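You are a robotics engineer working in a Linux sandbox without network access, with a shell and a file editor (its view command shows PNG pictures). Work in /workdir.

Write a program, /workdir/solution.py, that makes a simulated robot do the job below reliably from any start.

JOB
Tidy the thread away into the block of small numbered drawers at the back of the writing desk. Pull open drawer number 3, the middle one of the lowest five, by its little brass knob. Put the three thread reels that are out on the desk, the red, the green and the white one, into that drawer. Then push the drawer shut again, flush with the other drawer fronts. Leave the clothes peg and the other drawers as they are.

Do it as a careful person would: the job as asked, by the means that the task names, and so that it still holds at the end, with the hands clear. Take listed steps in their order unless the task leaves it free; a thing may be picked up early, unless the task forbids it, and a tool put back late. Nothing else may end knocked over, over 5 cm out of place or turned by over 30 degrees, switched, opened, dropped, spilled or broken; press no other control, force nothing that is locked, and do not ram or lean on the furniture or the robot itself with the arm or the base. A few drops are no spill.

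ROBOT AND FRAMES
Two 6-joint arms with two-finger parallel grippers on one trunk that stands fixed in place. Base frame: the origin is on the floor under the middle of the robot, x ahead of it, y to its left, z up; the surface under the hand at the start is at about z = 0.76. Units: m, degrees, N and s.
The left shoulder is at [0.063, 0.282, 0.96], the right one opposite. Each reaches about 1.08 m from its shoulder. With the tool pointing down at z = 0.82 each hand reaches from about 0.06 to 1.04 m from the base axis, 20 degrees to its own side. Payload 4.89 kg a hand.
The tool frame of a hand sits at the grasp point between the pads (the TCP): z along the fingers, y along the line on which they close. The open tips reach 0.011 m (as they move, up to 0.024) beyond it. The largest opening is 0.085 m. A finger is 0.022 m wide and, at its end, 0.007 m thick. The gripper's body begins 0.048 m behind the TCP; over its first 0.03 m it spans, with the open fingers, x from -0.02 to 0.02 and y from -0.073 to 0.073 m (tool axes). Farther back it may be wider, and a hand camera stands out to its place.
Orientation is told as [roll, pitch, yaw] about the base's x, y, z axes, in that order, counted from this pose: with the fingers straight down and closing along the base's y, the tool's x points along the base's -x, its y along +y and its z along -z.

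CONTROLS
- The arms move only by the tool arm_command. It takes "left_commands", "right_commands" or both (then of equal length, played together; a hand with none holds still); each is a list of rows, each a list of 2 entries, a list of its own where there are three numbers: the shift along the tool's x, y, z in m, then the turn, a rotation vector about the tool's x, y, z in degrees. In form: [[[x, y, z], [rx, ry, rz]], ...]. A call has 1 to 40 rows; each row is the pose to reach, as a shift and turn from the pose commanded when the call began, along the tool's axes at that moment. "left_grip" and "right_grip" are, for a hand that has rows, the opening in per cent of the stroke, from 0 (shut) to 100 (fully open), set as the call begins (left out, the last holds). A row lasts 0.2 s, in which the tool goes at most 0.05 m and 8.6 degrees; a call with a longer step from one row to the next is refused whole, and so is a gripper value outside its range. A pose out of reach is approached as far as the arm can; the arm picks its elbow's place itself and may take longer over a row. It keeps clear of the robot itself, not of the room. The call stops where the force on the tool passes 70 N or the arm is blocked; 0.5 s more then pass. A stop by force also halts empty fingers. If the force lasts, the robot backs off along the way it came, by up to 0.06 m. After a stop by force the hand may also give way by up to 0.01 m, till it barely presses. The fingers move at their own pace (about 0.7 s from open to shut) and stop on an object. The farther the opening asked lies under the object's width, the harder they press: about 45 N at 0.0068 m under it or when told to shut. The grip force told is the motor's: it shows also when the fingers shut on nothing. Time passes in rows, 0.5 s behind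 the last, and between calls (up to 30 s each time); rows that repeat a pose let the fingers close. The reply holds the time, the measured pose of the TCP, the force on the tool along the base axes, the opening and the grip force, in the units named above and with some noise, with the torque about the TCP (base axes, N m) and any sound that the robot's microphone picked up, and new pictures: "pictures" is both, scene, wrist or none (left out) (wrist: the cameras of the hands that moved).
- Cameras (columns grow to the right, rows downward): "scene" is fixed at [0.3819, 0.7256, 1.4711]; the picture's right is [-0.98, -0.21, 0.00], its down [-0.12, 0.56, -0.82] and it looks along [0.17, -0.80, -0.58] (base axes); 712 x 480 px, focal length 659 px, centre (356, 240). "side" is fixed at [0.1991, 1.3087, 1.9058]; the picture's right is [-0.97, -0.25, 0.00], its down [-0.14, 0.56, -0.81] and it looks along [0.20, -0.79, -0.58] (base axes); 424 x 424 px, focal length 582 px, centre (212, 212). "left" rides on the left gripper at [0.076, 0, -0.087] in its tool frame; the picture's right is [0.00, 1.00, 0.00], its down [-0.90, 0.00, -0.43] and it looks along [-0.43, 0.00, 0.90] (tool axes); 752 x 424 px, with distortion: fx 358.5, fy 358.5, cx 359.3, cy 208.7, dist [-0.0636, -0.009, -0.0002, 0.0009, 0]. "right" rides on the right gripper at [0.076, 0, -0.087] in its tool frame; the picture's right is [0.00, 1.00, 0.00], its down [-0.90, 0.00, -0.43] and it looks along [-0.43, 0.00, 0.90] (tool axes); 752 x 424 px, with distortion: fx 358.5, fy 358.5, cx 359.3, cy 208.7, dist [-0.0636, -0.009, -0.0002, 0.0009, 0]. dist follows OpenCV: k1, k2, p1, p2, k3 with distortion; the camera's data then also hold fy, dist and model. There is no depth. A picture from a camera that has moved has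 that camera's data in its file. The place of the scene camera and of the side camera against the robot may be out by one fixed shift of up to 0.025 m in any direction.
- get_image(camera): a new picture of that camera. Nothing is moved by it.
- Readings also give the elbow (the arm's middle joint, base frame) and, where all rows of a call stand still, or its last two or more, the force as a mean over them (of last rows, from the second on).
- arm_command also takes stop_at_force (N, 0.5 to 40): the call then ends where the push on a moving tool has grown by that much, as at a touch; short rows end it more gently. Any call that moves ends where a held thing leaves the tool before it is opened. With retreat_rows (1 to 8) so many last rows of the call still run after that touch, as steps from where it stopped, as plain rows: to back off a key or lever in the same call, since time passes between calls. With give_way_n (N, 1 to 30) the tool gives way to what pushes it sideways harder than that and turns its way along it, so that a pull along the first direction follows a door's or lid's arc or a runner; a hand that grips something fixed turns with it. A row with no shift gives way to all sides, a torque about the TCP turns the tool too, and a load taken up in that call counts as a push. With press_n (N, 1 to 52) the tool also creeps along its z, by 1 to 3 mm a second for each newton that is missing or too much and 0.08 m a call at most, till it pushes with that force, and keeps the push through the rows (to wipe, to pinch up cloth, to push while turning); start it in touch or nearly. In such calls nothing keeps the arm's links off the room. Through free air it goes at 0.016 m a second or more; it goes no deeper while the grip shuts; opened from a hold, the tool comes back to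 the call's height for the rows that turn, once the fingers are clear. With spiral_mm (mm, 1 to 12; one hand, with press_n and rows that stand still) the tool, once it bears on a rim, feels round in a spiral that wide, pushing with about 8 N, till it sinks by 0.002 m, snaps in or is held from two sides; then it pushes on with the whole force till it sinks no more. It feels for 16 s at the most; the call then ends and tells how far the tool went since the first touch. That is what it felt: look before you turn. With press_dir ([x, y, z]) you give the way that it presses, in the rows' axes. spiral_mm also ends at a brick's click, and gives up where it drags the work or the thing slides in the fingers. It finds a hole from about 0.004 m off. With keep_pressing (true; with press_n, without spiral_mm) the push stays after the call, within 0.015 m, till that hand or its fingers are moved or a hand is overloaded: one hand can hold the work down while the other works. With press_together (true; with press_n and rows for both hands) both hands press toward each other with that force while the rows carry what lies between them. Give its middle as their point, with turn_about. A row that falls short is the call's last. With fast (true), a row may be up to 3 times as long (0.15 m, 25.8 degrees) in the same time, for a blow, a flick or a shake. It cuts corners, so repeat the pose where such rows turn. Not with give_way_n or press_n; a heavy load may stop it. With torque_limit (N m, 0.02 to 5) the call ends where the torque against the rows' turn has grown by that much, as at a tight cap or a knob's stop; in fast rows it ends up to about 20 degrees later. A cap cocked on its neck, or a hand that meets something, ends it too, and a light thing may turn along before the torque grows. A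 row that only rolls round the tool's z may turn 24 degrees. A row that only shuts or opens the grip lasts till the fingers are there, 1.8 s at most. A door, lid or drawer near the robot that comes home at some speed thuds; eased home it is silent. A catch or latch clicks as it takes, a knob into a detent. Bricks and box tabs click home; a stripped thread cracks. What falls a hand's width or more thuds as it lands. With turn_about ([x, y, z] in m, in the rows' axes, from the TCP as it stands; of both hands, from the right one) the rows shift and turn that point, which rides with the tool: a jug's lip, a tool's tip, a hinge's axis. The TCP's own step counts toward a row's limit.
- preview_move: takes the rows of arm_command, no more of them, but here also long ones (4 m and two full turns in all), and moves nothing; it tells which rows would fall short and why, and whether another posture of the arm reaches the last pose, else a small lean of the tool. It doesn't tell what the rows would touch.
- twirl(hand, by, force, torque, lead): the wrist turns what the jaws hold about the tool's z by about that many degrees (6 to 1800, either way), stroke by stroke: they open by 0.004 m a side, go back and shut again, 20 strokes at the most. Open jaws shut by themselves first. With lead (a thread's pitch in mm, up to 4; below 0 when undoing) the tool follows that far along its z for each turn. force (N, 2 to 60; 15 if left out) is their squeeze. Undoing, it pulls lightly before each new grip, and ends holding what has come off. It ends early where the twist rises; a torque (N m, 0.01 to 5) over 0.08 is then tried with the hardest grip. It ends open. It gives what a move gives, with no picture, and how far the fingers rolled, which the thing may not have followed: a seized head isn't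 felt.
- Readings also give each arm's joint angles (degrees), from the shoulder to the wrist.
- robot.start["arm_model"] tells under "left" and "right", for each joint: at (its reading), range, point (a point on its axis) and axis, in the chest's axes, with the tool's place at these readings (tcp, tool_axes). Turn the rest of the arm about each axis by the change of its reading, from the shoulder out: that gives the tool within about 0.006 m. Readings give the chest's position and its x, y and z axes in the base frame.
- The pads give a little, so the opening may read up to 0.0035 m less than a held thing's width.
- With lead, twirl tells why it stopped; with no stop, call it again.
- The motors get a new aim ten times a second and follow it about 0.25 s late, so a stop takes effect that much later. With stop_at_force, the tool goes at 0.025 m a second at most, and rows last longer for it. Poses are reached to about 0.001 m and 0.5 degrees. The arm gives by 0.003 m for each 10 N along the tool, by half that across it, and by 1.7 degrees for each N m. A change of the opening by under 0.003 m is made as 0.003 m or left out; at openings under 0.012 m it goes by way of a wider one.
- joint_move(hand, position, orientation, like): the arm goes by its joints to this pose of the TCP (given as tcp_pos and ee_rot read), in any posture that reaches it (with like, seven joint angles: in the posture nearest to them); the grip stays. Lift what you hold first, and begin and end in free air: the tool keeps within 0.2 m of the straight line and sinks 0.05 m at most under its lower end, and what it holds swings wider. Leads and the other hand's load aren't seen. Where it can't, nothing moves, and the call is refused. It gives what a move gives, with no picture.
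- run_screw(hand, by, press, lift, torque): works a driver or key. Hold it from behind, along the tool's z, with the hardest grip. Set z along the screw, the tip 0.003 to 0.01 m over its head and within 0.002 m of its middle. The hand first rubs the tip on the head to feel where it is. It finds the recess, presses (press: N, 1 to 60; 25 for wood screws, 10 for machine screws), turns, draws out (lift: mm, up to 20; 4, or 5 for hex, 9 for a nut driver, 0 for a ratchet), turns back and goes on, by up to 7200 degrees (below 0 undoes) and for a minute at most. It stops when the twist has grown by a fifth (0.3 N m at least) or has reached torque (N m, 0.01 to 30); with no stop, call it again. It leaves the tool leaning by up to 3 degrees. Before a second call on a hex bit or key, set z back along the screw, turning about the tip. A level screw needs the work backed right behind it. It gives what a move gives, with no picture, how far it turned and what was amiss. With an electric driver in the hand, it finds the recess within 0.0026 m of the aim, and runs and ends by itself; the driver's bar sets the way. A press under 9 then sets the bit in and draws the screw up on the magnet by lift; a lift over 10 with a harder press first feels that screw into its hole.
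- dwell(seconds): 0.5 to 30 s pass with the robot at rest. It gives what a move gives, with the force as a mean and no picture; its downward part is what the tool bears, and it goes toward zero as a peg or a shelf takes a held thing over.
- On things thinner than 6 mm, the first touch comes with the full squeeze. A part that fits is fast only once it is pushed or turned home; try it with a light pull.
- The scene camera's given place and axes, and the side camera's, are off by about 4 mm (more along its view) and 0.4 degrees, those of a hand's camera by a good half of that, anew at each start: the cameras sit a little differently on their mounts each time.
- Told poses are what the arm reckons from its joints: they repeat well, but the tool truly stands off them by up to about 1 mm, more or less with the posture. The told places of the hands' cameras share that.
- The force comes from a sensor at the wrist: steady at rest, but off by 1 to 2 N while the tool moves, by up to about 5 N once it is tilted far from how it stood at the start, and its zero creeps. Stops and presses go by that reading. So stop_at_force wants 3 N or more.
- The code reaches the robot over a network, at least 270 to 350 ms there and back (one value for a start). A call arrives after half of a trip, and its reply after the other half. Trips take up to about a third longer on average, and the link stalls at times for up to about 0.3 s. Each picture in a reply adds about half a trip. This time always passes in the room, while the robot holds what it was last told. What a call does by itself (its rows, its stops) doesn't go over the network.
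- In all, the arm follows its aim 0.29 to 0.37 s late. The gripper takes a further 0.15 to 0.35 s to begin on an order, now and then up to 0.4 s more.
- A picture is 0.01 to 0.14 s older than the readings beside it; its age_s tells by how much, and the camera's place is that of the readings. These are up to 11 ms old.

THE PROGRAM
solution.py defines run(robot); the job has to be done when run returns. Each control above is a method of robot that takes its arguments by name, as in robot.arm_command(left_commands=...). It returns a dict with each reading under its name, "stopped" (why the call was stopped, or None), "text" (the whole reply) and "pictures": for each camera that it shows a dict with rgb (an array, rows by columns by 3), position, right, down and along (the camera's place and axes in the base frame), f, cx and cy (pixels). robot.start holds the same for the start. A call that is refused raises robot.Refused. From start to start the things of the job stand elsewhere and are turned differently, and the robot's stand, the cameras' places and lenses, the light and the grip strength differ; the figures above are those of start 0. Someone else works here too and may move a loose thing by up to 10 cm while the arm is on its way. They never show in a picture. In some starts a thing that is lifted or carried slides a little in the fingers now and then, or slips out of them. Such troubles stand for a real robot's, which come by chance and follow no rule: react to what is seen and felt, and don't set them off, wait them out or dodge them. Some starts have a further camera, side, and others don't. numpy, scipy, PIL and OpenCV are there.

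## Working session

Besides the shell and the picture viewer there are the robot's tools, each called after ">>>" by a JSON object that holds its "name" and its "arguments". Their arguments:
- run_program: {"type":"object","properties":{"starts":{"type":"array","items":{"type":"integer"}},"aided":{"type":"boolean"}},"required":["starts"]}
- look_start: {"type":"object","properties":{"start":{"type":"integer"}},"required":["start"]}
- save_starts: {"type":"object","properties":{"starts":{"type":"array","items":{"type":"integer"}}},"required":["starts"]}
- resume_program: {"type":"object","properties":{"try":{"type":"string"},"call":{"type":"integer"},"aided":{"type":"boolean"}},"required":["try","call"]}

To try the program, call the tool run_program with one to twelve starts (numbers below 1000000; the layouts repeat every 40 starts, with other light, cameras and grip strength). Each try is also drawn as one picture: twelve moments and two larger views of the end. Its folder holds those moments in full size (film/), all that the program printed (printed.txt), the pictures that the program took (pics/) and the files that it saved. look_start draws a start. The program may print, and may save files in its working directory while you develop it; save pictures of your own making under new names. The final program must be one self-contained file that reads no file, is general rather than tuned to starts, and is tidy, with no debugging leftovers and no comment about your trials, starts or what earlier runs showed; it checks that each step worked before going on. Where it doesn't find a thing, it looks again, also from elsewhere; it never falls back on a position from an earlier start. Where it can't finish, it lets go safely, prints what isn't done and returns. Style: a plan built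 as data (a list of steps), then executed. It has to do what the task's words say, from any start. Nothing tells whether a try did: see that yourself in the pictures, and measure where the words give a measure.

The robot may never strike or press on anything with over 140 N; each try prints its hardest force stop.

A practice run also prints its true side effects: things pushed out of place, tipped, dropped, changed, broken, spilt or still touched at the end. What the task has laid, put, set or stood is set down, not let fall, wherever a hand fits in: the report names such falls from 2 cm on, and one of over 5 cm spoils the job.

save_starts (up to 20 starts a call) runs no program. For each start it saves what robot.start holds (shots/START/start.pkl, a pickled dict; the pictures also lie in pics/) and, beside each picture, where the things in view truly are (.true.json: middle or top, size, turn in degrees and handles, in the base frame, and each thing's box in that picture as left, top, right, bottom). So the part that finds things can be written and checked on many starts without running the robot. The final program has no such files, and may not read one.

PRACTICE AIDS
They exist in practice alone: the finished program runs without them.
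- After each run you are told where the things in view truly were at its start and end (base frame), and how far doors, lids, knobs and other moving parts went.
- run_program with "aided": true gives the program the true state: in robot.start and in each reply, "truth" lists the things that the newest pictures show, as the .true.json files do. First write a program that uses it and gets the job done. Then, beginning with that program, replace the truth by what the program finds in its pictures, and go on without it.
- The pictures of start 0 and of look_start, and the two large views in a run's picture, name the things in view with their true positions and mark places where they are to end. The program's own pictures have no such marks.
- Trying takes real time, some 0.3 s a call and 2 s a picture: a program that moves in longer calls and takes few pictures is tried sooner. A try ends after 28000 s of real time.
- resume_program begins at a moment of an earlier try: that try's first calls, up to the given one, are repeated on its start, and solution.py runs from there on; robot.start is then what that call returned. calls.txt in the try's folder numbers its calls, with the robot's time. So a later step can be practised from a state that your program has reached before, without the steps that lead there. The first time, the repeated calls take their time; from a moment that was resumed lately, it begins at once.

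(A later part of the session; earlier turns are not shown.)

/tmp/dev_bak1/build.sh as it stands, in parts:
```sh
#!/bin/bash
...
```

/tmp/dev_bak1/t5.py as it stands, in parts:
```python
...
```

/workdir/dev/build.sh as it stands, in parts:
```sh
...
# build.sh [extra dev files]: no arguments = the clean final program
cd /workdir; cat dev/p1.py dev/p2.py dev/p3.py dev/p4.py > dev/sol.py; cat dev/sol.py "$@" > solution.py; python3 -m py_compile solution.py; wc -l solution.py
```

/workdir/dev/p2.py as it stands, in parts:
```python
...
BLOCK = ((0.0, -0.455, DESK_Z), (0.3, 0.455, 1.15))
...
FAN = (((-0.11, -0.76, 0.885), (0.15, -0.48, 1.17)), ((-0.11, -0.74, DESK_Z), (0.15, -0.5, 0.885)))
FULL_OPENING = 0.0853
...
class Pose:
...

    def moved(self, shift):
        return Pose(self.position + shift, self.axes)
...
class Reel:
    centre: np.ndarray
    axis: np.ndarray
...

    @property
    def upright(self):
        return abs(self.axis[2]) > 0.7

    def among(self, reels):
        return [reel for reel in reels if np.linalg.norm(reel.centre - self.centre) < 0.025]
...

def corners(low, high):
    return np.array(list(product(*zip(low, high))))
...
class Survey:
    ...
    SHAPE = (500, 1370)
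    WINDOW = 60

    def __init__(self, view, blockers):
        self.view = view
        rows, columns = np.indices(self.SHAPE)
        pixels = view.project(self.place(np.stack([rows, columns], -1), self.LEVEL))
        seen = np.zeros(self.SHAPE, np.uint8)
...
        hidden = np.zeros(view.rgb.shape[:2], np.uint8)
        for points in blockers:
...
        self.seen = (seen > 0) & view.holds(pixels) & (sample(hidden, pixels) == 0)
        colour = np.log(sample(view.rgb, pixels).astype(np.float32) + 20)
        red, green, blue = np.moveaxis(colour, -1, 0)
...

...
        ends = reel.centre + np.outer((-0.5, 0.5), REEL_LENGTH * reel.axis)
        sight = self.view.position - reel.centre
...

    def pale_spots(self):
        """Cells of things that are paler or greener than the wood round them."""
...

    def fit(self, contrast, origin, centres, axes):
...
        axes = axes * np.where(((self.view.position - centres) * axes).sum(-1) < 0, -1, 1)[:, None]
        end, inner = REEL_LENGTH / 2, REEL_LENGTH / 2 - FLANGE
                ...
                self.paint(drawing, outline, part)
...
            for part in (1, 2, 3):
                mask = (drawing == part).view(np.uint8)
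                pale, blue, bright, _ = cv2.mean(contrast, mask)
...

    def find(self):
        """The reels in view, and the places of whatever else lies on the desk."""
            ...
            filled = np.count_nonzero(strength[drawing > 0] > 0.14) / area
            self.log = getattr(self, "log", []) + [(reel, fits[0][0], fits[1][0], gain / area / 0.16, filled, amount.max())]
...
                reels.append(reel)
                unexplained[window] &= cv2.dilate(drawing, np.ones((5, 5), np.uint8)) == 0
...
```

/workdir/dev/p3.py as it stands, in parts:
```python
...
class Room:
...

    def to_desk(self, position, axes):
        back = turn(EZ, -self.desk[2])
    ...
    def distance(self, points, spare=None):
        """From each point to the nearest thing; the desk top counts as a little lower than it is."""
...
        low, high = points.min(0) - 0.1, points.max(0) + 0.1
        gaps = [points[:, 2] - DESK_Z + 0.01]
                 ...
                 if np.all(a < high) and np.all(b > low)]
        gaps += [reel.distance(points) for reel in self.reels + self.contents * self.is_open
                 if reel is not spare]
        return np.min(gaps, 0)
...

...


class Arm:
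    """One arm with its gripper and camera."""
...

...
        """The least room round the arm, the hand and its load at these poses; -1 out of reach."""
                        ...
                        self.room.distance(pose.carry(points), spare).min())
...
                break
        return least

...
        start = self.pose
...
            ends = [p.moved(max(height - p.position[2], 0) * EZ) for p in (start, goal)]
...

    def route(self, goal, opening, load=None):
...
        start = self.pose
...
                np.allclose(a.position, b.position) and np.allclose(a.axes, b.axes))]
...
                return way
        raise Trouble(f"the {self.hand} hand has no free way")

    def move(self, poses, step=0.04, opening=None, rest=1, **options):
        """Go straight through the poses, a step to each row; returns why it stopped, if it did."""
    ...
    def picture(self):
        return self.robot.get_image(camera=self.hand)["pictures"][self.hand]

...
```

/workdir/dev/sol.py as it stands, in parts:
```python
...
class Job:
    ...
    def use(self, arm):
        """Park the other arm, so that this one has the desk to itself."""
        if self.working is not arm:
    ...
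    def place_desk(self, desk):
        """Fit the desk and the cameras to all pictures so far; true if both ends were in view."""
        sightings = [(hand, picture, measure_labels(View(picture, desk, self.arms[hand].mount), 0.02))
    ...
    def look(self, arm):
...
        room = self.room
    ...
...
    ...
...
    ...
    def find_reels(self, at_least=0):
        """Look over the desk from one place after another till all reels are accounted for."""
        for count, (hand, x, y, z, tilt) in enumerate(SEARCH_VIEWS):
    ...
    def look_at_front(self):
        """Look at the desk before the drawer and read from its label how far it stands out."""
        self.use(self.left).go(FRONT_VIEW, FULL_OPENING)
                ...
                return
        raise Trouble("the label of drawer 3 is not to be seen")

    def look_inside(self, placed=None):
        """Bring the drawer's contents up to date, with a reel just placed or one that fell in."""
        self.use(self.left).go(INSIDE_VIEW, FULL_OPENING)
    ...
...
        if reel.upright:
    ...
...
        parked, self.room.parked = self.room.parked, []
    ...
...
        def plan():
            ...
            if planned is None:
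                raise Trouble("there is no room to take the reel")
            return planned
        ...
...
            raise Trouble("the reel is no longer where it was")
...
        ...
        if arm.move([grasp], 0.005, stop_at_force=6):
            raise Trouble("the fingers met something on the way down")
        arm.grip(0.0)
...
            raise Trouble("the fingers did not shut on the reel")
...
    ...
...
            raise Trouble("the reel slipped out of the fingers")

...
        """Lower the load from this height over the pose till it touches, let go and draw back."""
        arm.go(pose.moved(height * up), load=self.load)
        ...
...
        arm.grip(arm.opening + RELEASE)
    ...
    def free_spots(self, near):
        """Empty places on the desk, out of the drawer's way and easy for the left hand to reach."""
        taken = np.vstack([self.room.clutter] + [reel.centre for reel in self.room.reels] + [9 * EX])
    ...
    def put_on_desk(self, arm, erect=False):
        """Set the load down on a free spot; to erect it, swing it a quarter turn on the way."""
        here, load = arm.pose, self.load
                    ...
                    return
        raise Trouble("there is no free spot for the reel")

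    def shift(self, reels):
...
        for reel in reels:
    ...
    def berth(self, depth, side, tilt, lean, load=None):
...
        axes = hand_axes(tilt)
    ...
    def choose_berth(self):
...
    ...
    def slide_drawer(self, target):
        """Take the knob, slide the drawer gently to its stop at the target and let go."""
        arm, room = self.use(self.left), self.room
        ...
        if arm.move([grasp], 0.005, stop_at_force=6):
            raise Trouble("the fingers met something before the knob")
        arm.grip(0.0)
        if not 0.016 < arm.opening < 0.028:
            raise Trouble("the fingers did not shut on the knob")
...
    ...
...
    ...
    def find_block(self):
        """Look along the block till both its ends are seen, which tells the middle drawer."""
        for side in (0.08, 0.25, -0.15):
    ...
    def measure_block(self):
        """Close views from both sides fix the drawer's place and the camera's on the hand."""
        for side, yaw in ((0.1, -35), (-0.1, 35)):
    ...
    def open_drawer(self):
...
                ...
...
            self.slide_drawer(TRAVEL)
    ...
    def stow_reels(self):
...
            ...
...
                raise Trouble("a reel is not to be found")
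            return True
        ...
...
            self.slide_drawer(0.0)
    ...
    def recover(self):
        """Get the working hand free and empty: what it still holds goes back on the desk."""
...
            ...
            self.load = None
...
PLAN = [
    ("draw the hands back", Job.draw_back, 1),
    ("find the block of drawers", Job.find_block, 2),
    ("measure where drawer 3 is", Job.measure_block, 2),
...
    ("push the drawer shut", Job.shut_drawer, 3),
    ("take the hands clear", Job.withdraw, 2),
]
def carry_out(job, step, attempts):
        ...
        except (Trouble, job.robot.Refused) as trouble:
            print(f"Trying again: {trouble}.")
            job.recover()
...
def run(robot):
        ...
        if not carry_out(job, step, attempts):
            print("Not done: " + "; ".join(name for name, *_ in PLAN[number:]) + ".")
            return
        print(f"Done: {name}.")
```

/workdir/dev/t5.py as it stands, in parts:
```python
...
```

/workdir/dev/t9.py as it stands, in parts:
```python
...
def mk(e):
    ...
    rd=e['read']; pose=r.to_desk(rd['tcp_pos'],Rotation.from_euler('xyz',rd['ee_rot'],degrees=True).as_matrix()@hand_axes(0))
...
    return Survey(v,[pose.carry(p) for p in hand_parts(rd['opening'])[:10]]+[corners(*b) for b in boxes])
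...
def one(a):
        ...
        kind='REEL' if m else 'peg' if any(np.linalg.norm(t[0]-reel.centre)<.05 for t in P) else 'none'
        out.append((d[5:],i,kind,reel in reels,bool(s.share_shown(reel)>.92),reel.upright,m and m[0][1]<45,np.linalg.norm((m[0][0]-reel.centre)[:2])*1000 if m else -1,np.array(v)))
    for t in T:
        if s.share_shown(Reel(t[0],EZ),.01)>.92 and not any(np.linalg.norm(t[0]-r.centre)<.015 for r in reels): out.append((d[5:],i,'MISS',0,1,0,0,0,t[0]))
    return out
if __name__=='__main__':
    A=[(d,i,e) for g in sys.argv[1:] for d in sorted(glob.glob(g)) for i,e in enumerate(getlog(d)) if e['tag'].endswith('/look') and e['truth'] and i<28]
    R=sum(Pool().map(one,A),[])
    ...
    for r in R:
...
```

View /workdir/dev/a.png

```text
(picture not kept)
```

```bash
cd /workdir; cp -r dev /tmp/dev_bak1; cat > dev/ed.py <<'E'
class F:
    def __init__(s,p): s.p=p; s.s=open(p).read()
    def __enter__(s): return s
    def __exit__(s,t,*a):
        if t is None: open(s.p,'w').write(s.s)
    def rep(s,a,b,n=1):
        assert s.s.count(a)==n,(s.s.count(a),a); s.s=s.s.replace(a,b)
    def between(s,a,b,new):
        i=s.s.index(a); j=s.s.index(b,i); s.s=s.s[:i]+new+s.s[j:]
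E
python3 - <<'E'
import sys; sys.path.insert(0,'dev')
from ed import F
with F('dev/p2.py') as f:
    f.rep('''    axis: np.ndarray

    @property
    def upright''','''    axis: np.ndarray
    shown: float = 1.0

    @property
    def upright''')
    f.between("        seen = np.zeros(self.SHAPE","        colour = np.log",'''        seen = np.zeros(self.SHAPE, np.uint8)
        self.paint(seen, self.cells(corners((DESK_X[0], DESK_Y[0], DESK_Z), (0.3, DESK_Y[1], DESK_Z))), 1)
        hidden = np.zeros(view.rgb.shape[:2], np.uint8)
        for points in blockers:
            points = np.linspace(points[:, None], points[None], 12).reshape(-1, 3)
            sight = (points - view.position) @ view.axes
            points = points[sight[:, 2] > 0.3 * np.linalg.norm(sight, axis=1)]
            if len(points):
                self.paint(hidden, view.project(points), 1)
        hidden = cv2.dilate(hidden, np.ones((13, 13)))
        self.seen = (seen > 0) & view.holds(pixels) & (sample(hidden, pixels) == 0)
''')
    f.between("    def shows_whole","    def pale_spots",'''    def share_shown(self, reel, margin=0.0):
        """How much of a reel's outline is in sight; none counts when it is seen too flatly."""
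        ends = reel.centre + np.outer((-0.5, 0.5), REEL_LENGTH * reel.axis)
        sight = self.view.position - reel.centre
        rims = circles(ends, reel.axis, REEL_RADIUS + margin).reshape(-1, 3)
        return self.shows(rims).mean() * (sight[2] > 0.55 * np.linalg.norm(sight))

''')
    f.rep('''    def fit(self, contrast, origin, centres, axes):
        """For each pose, the share of the picture's contrast that a reel there explains."""
''','''    def fit(self, contrast, origin, centres, axes):
        """Of several poses, the one in which a reel explains most of the picture's contrast."""
        usable = contrast.any(-1)
''')
    f.rep('''            for part in (1, 2, 3):
                mask''','''            drawing *= usable
            for part in (1, 2, 3):
                mask''')
    f.rep('''            if gain > 0.085 * area and filled > 0.87 and self.shows_whole(reel):
''','''            reel.shown = self.share_shown(reel)
            if gain > 0.085 * area and filled > 0.87 and reel.shown > 0.5 and reel.centre[0] < -0.01:
''')
    f.rep('''        self.view = view
        rows, columns''','''        self.view = view
        rows, columns''')
with F('dev/p3.py') as f:
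    f.rep('''            if least <= 0:
                break
''','''            if least <= floor:
                break
''')
    f.rep("def clearance(self, poses, opening, load=None, spare=None):","def clearance(self, poses, opening, load=None, spare=None, floor=0.0):")
    f.between("    def route","    def move",'''    def ways(self, goal, laden):
        """Ways to the goal, the plainest first. A load stays low over the desk as long as it can."""
        start = self.pose
        back = (start.position - goal.position) * [1, 1, 0]
        rise = goal.position[2] - start.position[2]
        if laden and rise > 0.02:
            for standoff in (0.14, 0.17, 0.2, 0.23):
                top = goal.moved(back * standoff / max(np.linalg.norm(back), standoff))
                yield [Pose(top.position - rise * EZ, start.axes), top, goal]
        for x, height in product((0.0, -0.14, -0.24), (0.0, 0.885, 0.955, 1.05)):
            ends = [p.moved(max(height - p.position[2], 0) * EZ) for p in (start, goal)]
            yield [ends[0], *(p.moved(min(x - p.position[0], 0) * EX) for p in ends), ends[1], goal]

    def route(self, goal, opening, load=None):
        """Poses that lead to the goal through free air."""
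        start = self.pose
        needed = max(0.002, min(0.01, 0.7 * self.clearance([start, goal], opening, load)))
        for way in self.ways(goal, load is not None):
            way = [b for a, b in pairwise([start] + way) if b is goal or not (
                np.allclose(a.position, b.position) and np.allclose(a.axes, b.axes))]
            steps = (p for a, b in pairwise([start] + way) for p in a.steps_to(b, 0.015, 6))
            if self.clearance(steps, opening, load, floor=needed) > needed:
                return way
        raise Trouble(f"the {self.hand} hand has no free way")

''')
E
cat > dev/p4.py <<'E'


# ---------------------------------------------------------------- the job

REELS = 3
WHOLE = 0.92
GRIP_DEPTH, RELEASE, HOVER = 0.02, 0.007, 0.055
PARKED = {"left": Pose(np.array([-0.3, 0.33, 1.1]), hand_axes(0)),
          "right": Pose(np.array([-0.3, -0.64, 1.12]), hand_axes(0))}
FRONT_VIEW = Pose(np.array([-0.2, 0.0, 0.99]), hand_axes(8))
INSIDE_VIEW = Pose(np.array([-0.093, 0.0, 1.0]), hand_axes(0))
KNOB_GRIP = Pose(np.array([-0.025, 0.0, KNOB_Z + 0.01]), hand_axes(40))
# Places to look over the desk from: the hand, its x, y and z, and its tilt.
SEARCH_VIEWS = [("left", -0.32, -0.2, 1.13, 8), ("left", -0.11, -0.17, 0.98, 0),
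                ("left", -0.3, 0.15, 1.1, 5), ("left", -0.11, 0.17, 0.98, 0),
                ("left", -0.34, -0.1, 1.0, 0), ("right", -0.32, -0.42, 1.1, 5),
                ("right", -0.18, -0.33, 1.0, 5), ("right", -0.3, -0.6, 1.03, 5)]
# Places in the drawer: the depth behind its front, y, the hand's tilt ahead and its lean sideways.
CORNER_BERTHS = [(0.025, 0.044, 0, 20), (0.025, -0.044, 0, -20)]
OTHER_BERTHS = [(depth, side, tilt, np.interp(side, (-0.04, -0.01, 0.01, 0.04), (-20, 0, 0, 20)))
                for tilt, depths in ((0, (0.024, 0.028)), (14, np.arange(0.04, 0.056, 0.002)))
                for depth in depths for side in np.arange(-0.044, 0.045, 0.002)]


@dataclass
class Style:
    """A way to take a reel: the hand's tilts, and its yaws counted from a lying reel's axis."""
    tilts: tuple
    yaws: tuple = (0, 20, -20, 40, -40, 60, -60, 80, -80)
    erects: bool = False


UPRIGHT_STYLES = [Style((0, 14, 28, 42)), Style((55,))]
LYING_STYLES = [Style((45, -45), (0,), erects=True), Style((0, 14, -14, 28), (0,)),
                Style((0, 20, -20, 40, -40, 55), (90,)), Style((30, 45, 60), (20, -20, 70, -70))]


def in_drawers_way(place, margin=0.0):
    return place[0] > -0.215 - margin and abs(place[1]) < 0.145 + margin


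class Job:
    def __init__(self, robot):
        self.robot = robot
        self.room = Room()
        self.arms = {hand: Arm(robot, hand, self.room) for hand in ("left", "right")}
        self.left, self.right = self.arms.values()
        self.pictures = [(hand, robot.start["pictures"][hand]) for hand in self.arms]
        self.working = None
        self.load = None
        self.stowed = 0
        self.inside = None
        self.drawer_ready = False
        self.failed_berths = []

    def use(self, arm):
        """Park the other arm, so that this one has the desk to itself."""
        if self.working is not arm:
            idle = self.right if arm is self.left else self.left
            self.room.parked = []
            idle.go(PARKED[idle.hand])
            place = idle.pose.position
            self.room.parked = [(place - [0.25, 0.1, 0.05], place + [0.08, 0.1, 0.35])]
            self.working = arm
        return arm

    # ------------------------------------------------------------ looking

    @property
    def missing(self):
        return len(self.room.reels) + self.stowed < REELS

    def place_desk(self, desk):
        """Fit the desk and the cameras to all pictures so far; true if both ends were in view."""
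        sightings = [(hand, picture, measure_labels(View(picture, desk, self.arms[hand].mount), 0.02))
                     for hand, picture in self.pictures]
        sightings = [sighting for sighting in sightings if sighting[2]]
        self.room.desk, mounts = fit_desk(sightings, desk)
        for hand, arm in self.arms.items():
            arm.mount = mounts[hand]
        return {index % 5 for *_, labels in sightings for index in labels} == set(range(5))

    def look(self, arm):
        """Take a picture and bring the list of reels on the desk up to date with what it shows whole."""
        room = self.room
        boxes = [*FAN, *KNOBS[:4], *drawer_boxes(room.pulled)[slice(None) if room.pulled > 0.01
                                                              else slice(1, 2)]]
        fingers = [arm.pose.carry(part) for part in hand_parts(arm.opening)[:10]]
        survey = Survey(arm.view(), fingers + [corners(*box) for box in boxes])
        found, clutter = survey.find()
        whole = [reel for reel in found if reel.shown > WHOLE]
        unseen = [old for old in room.reels if not old.among(whole)
                  and (old.among(found) or survey.share_shown(old, 0.01) < WHOLE)]
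        room.reels = whole + unseen[:max(REELS - self.stowed - len(whole), 0)]
        room.clutter = np.vstack([clutter, room.clutter[~survey.shows(room.clutter)]])
        return survey, found

    def lookouts(self, arm, reel, opening):
        """Poses from which the camera looks down on a reel, those with the clearest sight first."""
        def hindrance(pose):
            line = np.linspace(pose.carry(CAMERA), reel.centre, 12)[:9]
            return -min(self.room.distance(line, reel).min(), 0.045)

        poses = [Pose(reel.centre, hand_axes(tilt, yaw)).backed(distance)
                 for tilt, distance in ((0, 0.1), (14, 0.12), (28, 0.14)) for yaw in (0, 40, -40)]
        return [p for p in sorted(poses, key=hindrance) if arm.clearance([p], opening) > 0.012]

    def inspect(self, arm, reel, opening, first=()):
        """The reel as it is seen from close by, from more sides if need be; None if it is gone."""
        sightings = []
        for count, pose in enumerate([*first, *self.lookouts(arm, reel, opening)][:3]):
            arm.go(pose, opening)
            survey, found = self.look(arm)
            sightings += reel.among(found)
            if (sightings[-1].shown if sightings else count * survey.share_shown(reel)) > WHOLE:
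                break
        best = max(sightings, key=lambda sighting: sighting.shown, default=None)
        self.room.reels = [other for other in self.room.reels if not other.among([reel])]
        self.room.reels += [best] if best else []
        return best

    def find_reels(self, at_least=0):
        """Look over the desk from one place after another till all reels are accounted for."""
        for count, (hand, x, y, z, tilt) in enumerate(SEARCH_VIEWS):
            if count >= at_least and not self.missing:
                return
            arm, pose = self.use(self.arms[hand]), Pose(np.array([x, y, z]), hand_axes(tilt))
            if arm.clearance([pose], FULL_OPENING) > 0.01:
                arm.go(pose, FULL_OPENING)
                for glimpse in self.look(arm)[1]:
                    if self.missing and not glimpse.among(self.room.reels):
                        self.inspect(arm, glimpse, FULL_OPENING)

    def look_at_front(self):
        """Look at the desk before the drawer and read from its label how far it stands out."""
        self.use(self.left).go(FRONT_VIEW, FULL_OPENING)
        view = self.look(self.left)[0].view
        white = whiteness(view.rgb)
        for pulled in sorted(np.linspace(0, TRAVEL, 15), key=lambda x: abs(x - self.room.pulled)):
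            pixel = measure_label(view, white, LABELS[OUR_LABEL] - pulled * EX, 0.01)
            if pixel is not None:
                self.room.pulled = float(np.clip(-view.on_level(pixel, LABEL_Z)[0, 0], 0, TRAVEL))
                return
        raise Trouble("the label of drawer 3 is not to be seen")

    def look_inside(self, placed=None):
        """Bring the drawer's contents up to date, with a reel just placed or one that fell in."""
        self.use(self.left).go(INSIDE_VIEW, FULL_OPENING)
        room, earlier, self.inside = self.room, self.inside, Inside(self.left.view())
        newcomer = self.inside.newcomer(earlier) if earlier and self.missing else None
        if placed and (newcomer is None or placed.among([newcomer])):
            newcomer = placed
        if newcomer:
            room.contents.append(newcomer)
            self.stowed += 1
        standing = self.inside.standing_reels()
        unseen = [old for old in room.contents if not old.among(standing)]
        room.contents = standing + unseen[:max(len(room.contents) - len(standing), 0)]

    # ------------------------------------------------------------ handling reels

    def plan_grasp(self, arm, reel, style):
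        """A pose with room enough to take the reel, the opening and the width there; or None."""
        if reel.upright:
            spot, cover = reel.centre + (REEL_LENGTH - GRIP_DEPTH) / 2 * EZ, GRIP_DEPTH / 2
            yaws = style.yaws
        else:
            spot, cover = reel.centre, 0.007
            heading = np.degrees(np.arctan2(reel.axis[1], reel.axis[0]))
            yaws = sorted(((heading + yaw + flip) % 360 - 180 for yaw in style.yaws
                           for flip in (0, 180)), key=abs)
        best, most = None, 0.003
        for play, tilt, yaw in product((0.026, 0.012), style.tilts, yaws):
            axes = hand_axes(tilt, yaw)
            along = abs(axes[:, 1] @ reel.axis)
            width = REEL_LENGTH if along > 0.7 else 2 * REEL_RADIUS
            opening = play + along * REEL_LENGTH + np.sqrt(max(1 - along ** 2, 0)) * 2 * REEL_RADIUS
            grasp = Pose(spot, axes).backed(tip_reach(width) - cover)
            way = [grasp, grasp.backed(0.02), grasp.backed(HOVER), grasp.backed(HOVER).moved(0.08 * EZ)]
            room = arm.clearance(way, opening, spare=reel)
            if room > 0.009:
                return grasp, opening, width
            if room > most:
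                best, most = (grasp, opening, width), room
        return best

    def ways_to_take(self, reel):
        """The arms and styles that can get at a reel once the other arm is parked, the best first."""
        parked, self.room.parked = self.room.parked, []
        ways = [(arm, style) for style in (UPRIGHT_STYLES if reel.upright else LYING_STYLES)
                for arm in self.arms.values() if self.plan_grasp(arm, reel, style)]
        self.room.parked = parked
        return ways

    def take(self, arm, reel, style):
        """Look at the reel afresh from close by, then grip and lift it."""
        def plan():
            planned = self.plan_grasp(arm, reel, style)
            if planned is None:
                raise Trouble("there is no room to take the reel")
            return planned

        self.use(arm)
        (grasp, opening, _), upright = plan(), reel.upright
        steep = grasp.axes[2, 2] < -0.95
        reel = self.inspect(arm, reel, opening, [grasp.backed(HOVER)] if steep else [])
        if reel is None or reel.upright != upright:
            raise Trouble("the reel is no longer where it was")
        grasp, opening, width = plan()
        arm.go(grasp.backed(HOVER), opening)
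        self.room.reels.remove(reel)
        if arm.move([grasp], 0.005, stop_at_force=6):
            raise Trouble("the fingers met something on the way down")
        arm.grip(0.0)
        if abs(arm.opening - width) > 0.006:
            raise Trouble("the fingers did not shut on the reel")
        axis = EY if width == REEL_LENGTH else grasp.axes.T @ reel.axis * [1, 0, 1]
        self.load = Reel(grasp.axes.T @ (reel.centre - grasp.position), axis / np.linalg.norm(axis))
        arm.move([grasp.backed(HOVER)], 0.015)
        self.check_load(arm)

    @staticmethod
    def check_load(arm):
        if arm.opening < 0.024:
            raise Trouble("the reel slipped out of the fingers")

    def set_down(self, arm, pose, up, height, slack=0.018):
        """Lower the load from this height over the pose till it touches, let go and draw back."""
        arm.go(pose.moved(height * up), load=self.load)
        self.check_load(arm)
        touched = (arm.move([pose.moved(0.015 * up)], 0.005, rest=0, stop_at_force=5)
                   or arm.move([pose.moved(-0.012 * up)], 0.0012, stop_at_force=4))
        self.check_load(arm)
        if not touched or (arm.pose.position - pose.position) @ up > slack:
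            raise Blocked("the reel did not come to rest where it should")
        arm.grip(arm.opening + RELEASE)
        self.load = None
        arm.move([arm.pose.moved(0.025 * up)], 0.003, rest=0)
        arm.move([pose.moved(height * up)], 0.02)

    def free_spots(self, near):
        """Empty places on the desk, out of the drawer's way and easy for the left hand to reach."""
        taken = np.vstack([self.room.clutter] + [reel.centre for reel in self.room.reels] + [9 * EX])
        spots = [np.array([x, y, DESK_Z]) for x in np.arange(-0.27, -0.11, 0.03)
                 for y in np.arange(-0.36, 0.34, 0.03)]
        for spot in sorted(spots, key=lambda spot: np.linalg.norm(spot - near)):
            above = [Pose(spot + h * EZ, hand_axes(0)) for h in (0.05, 0.22)]
            if (not in_drawers_way(spot, 0.03) and self.left.clearance(above, 0.058) > 0.015
                    and np.linalg.norm((taken - spot)[:, :2], axis=1).min() > 0.07):
                yield spot

    def put_on_desk(self, arm, erect=False):
        """Set the load down on a free spot; to erect it, swing it a quarter turn on the way."""
        here, load = arm.pose, self.load
        closing = here.axes[:, 1]
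        level = turn(np.cross(EZ, closing), np.degrees(np.arcsin(closing[2]))) @ here.axes
        level = turn(EZ, np.degrees(np.arctan2(closing[0], closing[1]))) @ level
        if erect:
            level = turn(EY, np.copysign(90, level[0, 2])) @ level
        rise = abs((level @ load.axis)[2])
        height = rise * REEL_LENGTH / 2 + np.sqrt(max(1 - rise ** 2, 0)) * REEL_RADIUS
        for spot in self.free_spots(here.position):
            for yaw in (0, 30, -30, 60, -60, 90, -90):
                axes = turn(EZ, yaw) @ level
                pose = Pose(spot + height * EZ - axes @ load.centre, axes)
                if arm.clearance([pose, pose.moved(HOVER * EZ)], arm.opening + RELEASE, load) > 0.008:
                    self.set_down(arm, pose, EZ, HOVER)
                    self.room.reels.append(Reel(spot + height * EZ, axes @ load.axis))
                    return
        raise Trouble("there is no free spot for the reel")

    def shift(self, reels):
        """Move the first of these reels that a hand can get at to a free spot; false if none."""
        for reel in reels:
            for arm, style in self.ways_to_take(reel):
                self.take(arm, reel, style)
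                self.put_on_desk(arm, style.erects)
                return True
        return False

    def berth(self, depth, side, tilt, lean, load=None):
        """The room at a place in the drawer, the hand's pose there and the way up from it."""
        axes = hand_axes(tilt)
        if load is None:
            below = tip_reach(2 * REEL_RADIUS) - GRIP_DEPTH / 2
            load = Reel(below * EZ - (REEL_LENGTH - GRIP_DEPTH) / 2 * axes[2], axes[2])
        axes, up = turn(EX, lean) @ axes, turn(EX, lean) @ EZ
        foot = np.array([FRONT_THICKNESS - self.room.pulled + depth, side,
                         FLOOR_Z + REEL_RADIUS * abs(up[1])])
        pose = Pose(foot + REEL_LENGTH / 2 * up - axes @ load.centre, axes)
        way = [pose.moved(d * up) for d in (0, 0.015, 0.035, 0.06, 0.085)]
        return self.left.clearance(way, 0.031 + RELEASE, load, floor=-0.015), pose, up

    def choose_berth(self):
        """A front corner or else the roomiest place left; one that failed before counts as tighter."""
        def room_at(place):
            failures = sum(np.hypot(place[0] - old[0], place[1] - old[1]) < 0.015
                           for old in self.failed_berths)
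            return self.berth(*place)[0] - 0.005 * failures

        for corner in CORNER_BERTHS:
            if room_at(corner) > 0.002:
                return corner
        return max(CORNER_BERTHS + OTHER_BERTHS, key=room_at)

    def stow(self, reel, place):
        depth, side, tilt, _ = place
        self.take(self.left, reel, Style((tilt,)))
        _, pose, up = self.berth(*place, self.load)
        try:
            self.set_down(self.left, pose, up, 0.115)
        except Blocked:
            self.failed_berths.append(place)
            raise
        self.look_inside(Reel(np.array([Inside.FRONT + depth, side, FLOOR_Z + REEL_LENGTH / 2]), EZ))

    # ------------------------------------------------------------ handling the drawer

    def slide_drawer(self, target):
        """Take the knob, slide the drawer gently to its stop at the target and let go."""
        arm, room = self.use(self.left), self.room
        self.drawer_ready = False
        grasp = KNOB_GRIP.moved(-room.pulled * EX)
        arm.go(grasp.backed(0.05), 0.045)
        if arm.move([grasp], 0.005, stop_at_force=6):
            raise Trouble("the fingers met something before the knob")
        arm.grip(0.0)
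        if not 0.016 < arm.opening < 0.028:
            raise Trouble("the fingers did not shut on the knob")
        start, way = arm.pose.position[0] + room.pulled, np.sign(TRAVEL / 2 - target) * EX
        end = KNOB_GRIP.moved(-target * EX)
        if abs(room.pulled - target) < 0.01 or not arm.move([end.moved(-0.008 * way)], 0.007):
            arm.move([end.moved(0.012 * way)], 0.001, stop_at_force=7)
        room.pulled = float(np.clip(start - arm.pose.position[0], 0, TRAVEL))
        arm.grip(0.045)
        arm.move([arm.pose.backed(0.05)], 0.015)

    def hindering(self):
        """The reels that the drawer would push on its way out, or shut off from both hands."""
        room, pulled = self.room, self.room.pulled
        room.pulled = TRAVEL
        reels = [r for r in room.reels if in_drawers_way(r.centre) or not self.ways_to_take(r)]
        room.pulled = pulled
        return sorted(reels, key=lambda reel: reel.centre[0])

    # ------------------------------------------------------------ the steps of the plan

    def draw_back(self):
        for arm in self.arms.values():
            arm.move([arm.pose.moved(min(0.42 - arm.pose.position[0], 0) * EX)])
        return True

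    def find_block(self):
        """Look along the block till both its ends are seen, which tells the middle drawer."""
        for side in (0.08, 0.25, -0.15):
            desk = guess_desk([picture for _, picture in self.pictures])
            if desk is None:
                self.left.move([Pose(self.left.pose.position, hand_axes(35, -150 * side))])
            else:
                self.room.desk = desk
                self.use(self.left).go(Pose(np.array([-0.27, side, 1.08]), hand_axes(30)))
            self.pictures.append(("left", self.left.picture()))
            desk = guess_desk([picture for _, picture in self.pictures])
            if desk is not None and self.place_desk(desk):
                return True
        return False

    def measure_block(self):
        """Close views from both sides fix the drawer's place and the camera's on the hand."""
        for side, yaw in ((0.1, -35), (-0.1, 35)):
            self.use(self.left).go(Pose(np.array([-0.16, side, 0.97]), hand_axes(35, yaw)))
            self.pictures.append(("left", self.left.picture()))
        return self.place_desk(self.room.desk)

    def open_drawer(self):
        """Move a reel that is in the drawer's way or, with none left, pull the drawer to its stop."""
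        if not self.room.is_open:
            self.find_reels()
            if not self.hindering():
                self.look_at_front()
            if self.shift(self.hindering()):
                return False
            if any(in_drawers_way(reel.centre, -0.035) for reel in self.room.reels):
                self.room.reels = []
                raise Trouble("neither hand can get at a reel in the drawer's way")
            self.slide_drawer(TRAVEL)
        self.look_at_front()
        self.drawer_ready = self.room.is_open
        if self.drawer_ready:
            self.look_inside()
        return self.drawer_ready

    def stow_reels(self):
        """Stow one reel, or bring one where it can be taken; done when none is left on the desk."""
        if not (self.drawer_ready or self.open_drawer()):
            return False
        self.find_reels(at_least=self.stowed >= REELS)
        reels = sorted(self.room.reels, key=lambda reel: reel.centre[0])
        if not reels:
            if self.missing:
                raise Trouble("a reel is not to be found")
            return True
        self.use(self.left)
        place = self.choose_berth()
        ready = [r for r in reels if r.upright and self.plan_grasp(self.left, r, Style(place[2:3]))]
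        if ready:
            self.stow(ready[0], place)
        elif not self.shift(reels):
            print("Pushing the drawer in for a moment to get at a reel.")
            self.slide_drawer(0.0)
            self.room.reels = []
        return False

    def shut_drawer(self):
        self.slide_drawer(0.0)
        self.look_at_front()
        return self.room.pulled < 0.002

    def withdraw(self):
        self.use(self.left).go(PARKED["left"])
        return True

    def recover(self):
        """Get the working hand free and empty: what it still holds goes back on the desk."""
        arm, self.drawer_ready = self.working, False
        if arm is None:
            return
        arm.move([], rest=4)
        if arm.opening < 0.02:
            self.load = None
        if self.load is None and arm.opening > 0.005 and arm.reading("finger_force") > 5:
            arm.grip(arm.opening + 2 * RELEASE)
        if arm.pose.position[2] < 0.9:
            arm.move([arm.pose.backed(0.1)], 0.01)
        if self.load is not None:
            self.put_on_desk(arm)


# Each step is repeated till it reports that its aim is met, at most so many times.
PLAN = [
    ("draw the hands back", Job.draw_back, 1),
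    ("find the block of drawers", Job.find_block, 2),
    ("measure where drawer 3 is", Job.measure_block, 2),
    ("clear the way and pull drawer 3 open", Job.open_drawer, 10),
    ("put the three reels into the drawer", Job.stow_reels, 16),
    ("push the drawer shut", Job.shut_drawer, 3),
    ("take the hands clear", Job.withdraw, 2),
]


def carry_out(job, step, attempts):
    for _ in range(attempts):
        try:
            if step(job):
                return True
        except (Trouble, job.robot.Refused) as trouble:
            print(f"Trying again: {trouble}.")
            job.recover()
    return False


def run(robot):
    job = Job(robot)
    for number, (name, step, attempts) in enumerate(PLAN):
        if not carry_out(job, step, attempts):
            print("Not done: " + "; ".join(name for name, *_ in PLAN[number:]) + ".")
            return
        print(f"Done: {name}.")
E
python3 - <<'E'
import sys; sys.path.insert(0,'dev')
from ed import F
with F('dev/p3.py') as f:
    f.between("        knobs = np.delete","        low, high",'''        boxes = [BLOCK, *FAN, *KNOBS, *self.parked, *drawer_boxes(self.pulled)]
''')
    f.rep("for reel in self.reels + self.contents if reel is not spare]","for reel in self.reels + self.contents * self.is_open\n                 if reel is not spare]")
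    f.rep('''    def to_desk(self''','''    @property
    def is_open(self):
        return bool(self.pulled > TRAVEL - 0.004)

    def to_desk(self''')
    f.rep('''class Arm:''','''class Blocked(Trouble):
    """A reel could not be set down where it was meant to stand."""


class Arm:''')
with F('dev/p2.py') as f:
    f.rep("FAN = (",'''KNOBS = [(knob - [KNOB_LENGTH, KNOB_RADIUS, KNOB_RADIUS], knob + [0, KNOB_RADIUS, KNOB_RADIUS])
         for knob in np.delete(LABELS, OUR_LABEL, 0) + (KNOB_Z - LABEL_Z) * EZ]
FAN = (''')
with F('dev/t9.py') as f:
    f.rep("bool(s.shows_whole(reel))","bool(s.share_shown(reel)>.92)"); f.rep("s.shows_whole(Reel(t[0],EZ),.01)","s.share_shown(Reel(t[0],EZ),.01)>.92")
    f.rep("boxes=list(FAN)+(drawer_boxes(e['pulled']) if e['pulled']>.01 else [])","boxes=list(FAN)+KNOBS[:4]+(drawer_boxes(e['pulled']) if e['pulled']>.01 else drawer_boxes(0)[1:2])")
    f.rep("and e['truth']]","and e['truth'] and i<28]")
E
bash dev/build.sh dev/spy.py; time python3 dev/t9.py 'runs/00[678]*' 2>&1 | tail -32 | cut -c1-150
```

```text
1218 solution.py
173 pics 216 whole reels; err mm 50/95/max [1.427 3.271 7.269]
true pct 0/5/50 [ 31.114 102.043   0.375   0.867 104.   ] [101.066 128.751   0.547   0.924 749.191] [ 219.314  188.557    0.808    0.979 1188.913]
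BAD 006_start24 13 REEL False True True True 7.269340253950563 [113.94  102.043   0.375   0.886 104.   ]
BAD 008_start1 18 REEL False True False False 3.8243568752703103 [ 56.636 129.02    0.402   0.924 768.933]
BAD 008_start1 18 MISS 0 1 0 0 0 [-0.188 -0.108  0.775]
BAD 008_start1 21 REEL False True False False 3.808534612824605 [ 57.195 129.006   0.404   0.926 745.978]
BAD 008_start1 21 REEL False True False False 3.6281662415249043 [ 62.444 134.069   0.419   0.935 279.933]
BAD 008_start1 21 MISS 0 1 0 0 0 [-0.188 -0.108  0.775]
BAD 008_start1 24 REEL False True False False 3.3895180012539488 [ 42.614 128.914   0.403   0.929 735.52 ]
BAD 008_start1 24 REEL False True False False 3.3895180012539488 [ 61.993 134.661   0.421   0.938 277.267]
BAD 008_start1 24 MISS 0 1 0 0 0 [-0.188 -0.108  0.775]
BAD 008_start1 27 REEL False True False False 3.808534612824605 [ 55.518 127.696   0.399   0.928 750.262]
BAD 008_start1 27 REEL False True False False 3.2668549794982673 [ 60.42  132.706   0.413   0.941 284.267]
BAD 008_start1 27 MISS 0 1 0 0 0 [-0.188 -0.108  0.775]
BAD 008_start10 25 REEL True True True False 1.6946768987722958 [ 262.016  230.099    0.89     0.986 1269.004]
BAD 008_start6 13 MISS 0 1 0 0 0 [-0.193 -0.091  0.775]
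BAD 008_start6 16 MISS 0 1 0 0 0 [-0.193 -0.091  0.775]
BAD 008_start6 19 MISS 0 1 0 0 0 [-0.193 -0.091  0.775]
BAD 008_start6 22 REEL False True False False 3.372836127937604 [158.769 160.627   0.492   0.867 928.347]
BAD 008_start6 22 MISS 0 1 0 0 0 [-0.193 -0.091  0.775]
BAD 008_start6 25 MISS 0 1 0 0 0 [-0.193 -0.091  0.775]
BAD 008_start7 21 none True False False [] -1 [119.904 158.546   0.729   0.988 857.778]
false 006_start5 21 none False True False [] -1 [133.352 155.97    0.441   0.926 320.4  ]
false 008_start2 10 none False True False [] -1 [135.661 150.698   0.448   0.899 278.067]
false 007_start0 16 none False True False [] -1 [107.755 114.36    0.353   0.948 397.267]
false 006_start5 27 none False True False [] -1 [118.223 134.963   0.379   0.91  289.4  ]
false 006_start5 24 none False True False [] -1 [121.131 132.328   0.371   0.914 301.   ]
false 007_start0 13 none False True False [] -1 [120.608 121.764   0.386   0.865 342.4  ]
false 008_start6 25 none False True True [] -1 [162.421 160.034   0.453   0.794 931.671]
false 008_start6 16 none False True True [] -1 [163.627 160.971   0.455   0.788 930.858]
real	1m43.372s
user	3m11.655s
sys	0m3.996s
```

```bash
cd /workdir; cat > dev/t12.py <<'E'
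from t9 import *
rows=[]
for a in sys.argv[1:]:
    d,I=a.split(':'); L=getlog('runs/'+d)
    for i in I.split(','):
        e=L[int(i)]; s=mk(e); found,_=s.find(); im=e['pic']['rgb'][...,::-1].copy()
        for r,*v in s.log:
            if r in found or v[2]>.33:
                print(d,i,r in found,r.upright,r.centre,'%.2f'%r.shown,np.array(v))
                for c in circles(r.centre+np.outer((-.021,.021),r.axis),r.axis,.016): cv2.polylines(im,[s.view.project(c).astype(np.int32)],True,(0,255,0) if r in found else (255,0,255))
        t=s.tint-np.median(s.tint[s.seen],0); t=((t*250+128).clip(0,255)*np.where(s.seen,1,.4)[...,None]).astype(np.uint8)
        c=int(np.clip(s.cells(s.log[0][0].centre)[0],250,1100))
        rows.append(np.hstack([im,t[76:,c-250:c+250]]))
cv2.imwrite('dev/a.png',np.vstack(rows))
E
python3 dev/t12.py 008_start7:21,17
```

```text
008_start7 21 True True [-0.028 -0.216  0.781] 1.00 [ 296.108  265.372    0.875    0.991 1163.858]
008_start7 21 True False [-0.014 -0.168  0.776] 0.75 [119.904 158.546   0.729   0.988 857.778]
008_start7 17 True True [-0.029 -0.216  0.781] 1.00 [ 318.795  287.11     0.872    0.987 1269.533]
```

View /workdir/dev/a.png

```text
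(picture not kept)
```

```bash
cd /workdir; python3 - <<'E'
import sys; sys.path.insert(0,'dev')
from ed import F
with F('dev/p2.py') as f:
    f.rep("astype(np.float32) + 20)","astype(np.float32) + self.DARK_WOOD)")
    f.rep("    WINDOW = 60\n","    WINDOW = 60\n    DARK_WOOD = np.float32([34, 16, 10])  # added to all colours, so that black counts as wood\n")
with F('dev/t9.py') as f:
    f.rep("m and m[0][1]<45","m and abs(m[0][1]-90)>45")
    f.rep("        if r[2]=='MISS'","        if (r[0]=='008_start1' and r[1] in(21,24,27)) or (r[0]=='008_start6' and r[1] in(16,19,25)): continue\n        if r[2]=='MISS'")
    f.rep("F[:8]","F[:4]")
E
bash dev/build.sh dev/spy.py; python3 dev/t9.py 'runs/00[678]*' 2>&1 | tail -32 | cut -c1-150
```

```text
1219 solution.py
173 pics 220 whole reels; err mm 50/95/max [1.438 3.251 8.612]
true pct 0/5/50 [ 28.616  92.46    0.382   0.749 289.2  ] [ 98.234 133.726   0.55    0.894 707.646] [ 216.036  194.401    0.842    0.981 1163.429]
BAD 006_start5 5 REEL False True True True 1.623643872930941 [ 143.662  135.418    0.547    0.854 1065.142]
BAD 006_start5 5 REEL False True True True 8.612472480252304 [ 98.245  92.46    0.382   0.749 367.778]
BAD 006_start5 5 MISS 0 1 0 0 0 [-0.242 -0.183  0.781]
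BAD 007_start5 5 REEL False True True True 1.7158686633694868 [ 143.476  134.667    0.551    0.863 1058.52 ]
BAD 007_start5 5 REEL False True True True 8.233457670467962 [ 98.035  93.331   0.385   0.758 353.427]
BAD 007_start5 5 MISS 0 1 0 0 0 [-0.242 -0.183  0.781]
BAD 008_start1 18 REEL False True False False 3.910960074911777 [ 67.913 138.295   0.433   0.968 691.12 ]
BAD 008_start1 18 MISS 0 1 0 0 0 [-0.188 -0.108  0.775]
BAD 008_start6 8 REEL True True False False 3.7915103908298384 [ 121.186  169.562    0.727    0.95  1057.996]
BAD 008_start6 13 REEL False True False False 2.4391182143279866 [162.933 171.172   0.526   0.879 906.702]
BAD 008_start6 13 MISS 0 1 0 0 0 [-0.193 -0.091  0.775]
BAD 008_start6 20 REEL True True False False 3.6113626944547184 [ 117.141  166.962    0.717    0.946 1053.827]
BAD 008_start6 23 REEL True True False False 4.003643537659421 [ 119.527  168.201    0.719    0.943 1050.102]
BAD 008_start6 26 REEL True True False False 3.7915103908298384 [ 117.967  167.644    0.716    0.949 1045.836]
BAD 008_start7 21 none True False False [] -1 [149.731 206.528   0.673   1.    700.36 ]
false 008_start7 21 none False True False [] -1 [ 89.86   89.919   0.524   0.966 235.   ]
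false 006_start5 14 peg False True False [] -1 [ 29.348 105.945   0.394   0.958 618.4  ]
false 006_start24 13 none False True False [] -1 [  9.131 107.162   0.39    0.935  84.   ]
false 006_start5 14 peg False True False [] -1 [ 36.083 100.487   0.373   0.948 190.   ]
```

```bash
cd /workdir; python3 - <<'E'
import sys; sys.path.insert(0,'dev')
from ed import F
with F('dev/p2.py') as f:
    f.rep("np.float32([34, 16, 10])","np.float32([26, 14, 10])")
    f.between("            self.log =","            reel.shown =",'''            outlined = self.outlined(window, drawing, usable)
            self.log = getattr(self, "log", []) + [(reel, fits[0][0], fits[1][0], gain / area / 0.16, filled, outlined)]
''')
    f.rep('''    def find(self):''','''    def outlined(self, window, drawing, usable):
        """The share of a drawn reel's outline along which the picture has a sharp edge."""
        shape = cv2.GaussianBlur((drawing > 0).astype(np.float32), (0, 0), 1.2)
        border = (abs(shape - 0.5) < 0.2) & (cv2.erode(usable.view(np.uint8), np.ones((5, 5))) > 0)
        if np.count_nonzero(border) < 60:
            return 0.0
        inward = np.dstack(np.gradient(shape))[border]
        inward /= np.linalg.norm(inward, axis=1, keepdims=True) + 1e-6
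        across = np.argwhere(border) + np.arange(-3, 4)[:, None, None] * inward
        tints = sample(self.tint[window], across[..., ::-1])
        return np.mean(np.linalg.norm(tints[2:] - tints[:-2], axis=-1).max(0) > 0.12)

    def find(self):''')
with F('dev/t9.py') as f:
    f.rep("    for r in F[:4]: print('false',*r)","""    im=np.full((520,1040,3),255,np.uint8)
    for r in R:
        if r[2]=='MISS': continue
        col=(0,160,0) if r[2]=='REEL' and r[7]<5 and r[5]==r[6] else (255,0,255) if r[2]=='REEL' else (255,0,0) if r[2]=='peg' else (0,0,255)
        for k in (0,1): cv2.circle(im,(int(r[8][2+k]*500)+520*k+10,510-int(r[8][4]*500)),3 if r[4] else 1,col,1)
    for k in range(11):
        cv2.line(im,(0,510-50*k),(1040,510-50*k),(220,220,220)); cv2.putText(im,str(k),(0,510-50*k),0,.4,0)
        for j in (0,1): cv2.line(im,(10+50*k+520*j,0),(10+50*k+520*j,520),(220,220,220)); cv2.putText(im,str(k),(10+50*k+520*j,518),0,.4,0)
    cv2.imwrite('dev/a.png',im)""")
E
bash dev/build.sh dev/spy.py; python3 dev/t9.py 'runs/00[678]*' 2>&1 | head -2 | cut -c1-150
```

```text
1232 solution.py
173 pics 220 whole reels; err mm 50/95/max [1.438 3.267 9.582]
true pct 0/5/50 [28.963 94.949  0.387  0.724  0.434] [ 97.765 135.223   0.545   0.917   0.974] [220.898 194.467   0.844   0.983   1.   ]
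```

View /workdir/dev/a.png

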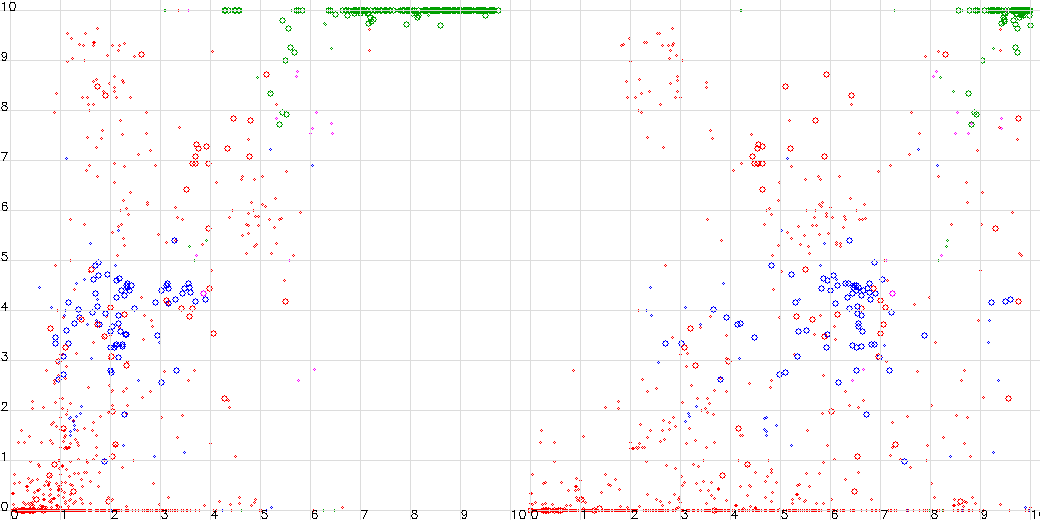

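```bash
cd /workdir; python3 - <<'E'
import sys; sys.path.insert(0,'dev')
from ed import F
with F('dev/p2.py') as f:
    f.rep("            if gain > 0.085 * area and filled > 0.87 and reel.shown > 0.5 and reel.centre[0] < -0.01:\n",
'''            if (gain > 0.064 * area and filled > 0.8 and outlined > 0.82
                    and reel.shown > 0.5 and reel.centre[0] < -0.01):
''')
E
bash dev/build.sh dev/spy.py
```

```text
1233 solution.py
```

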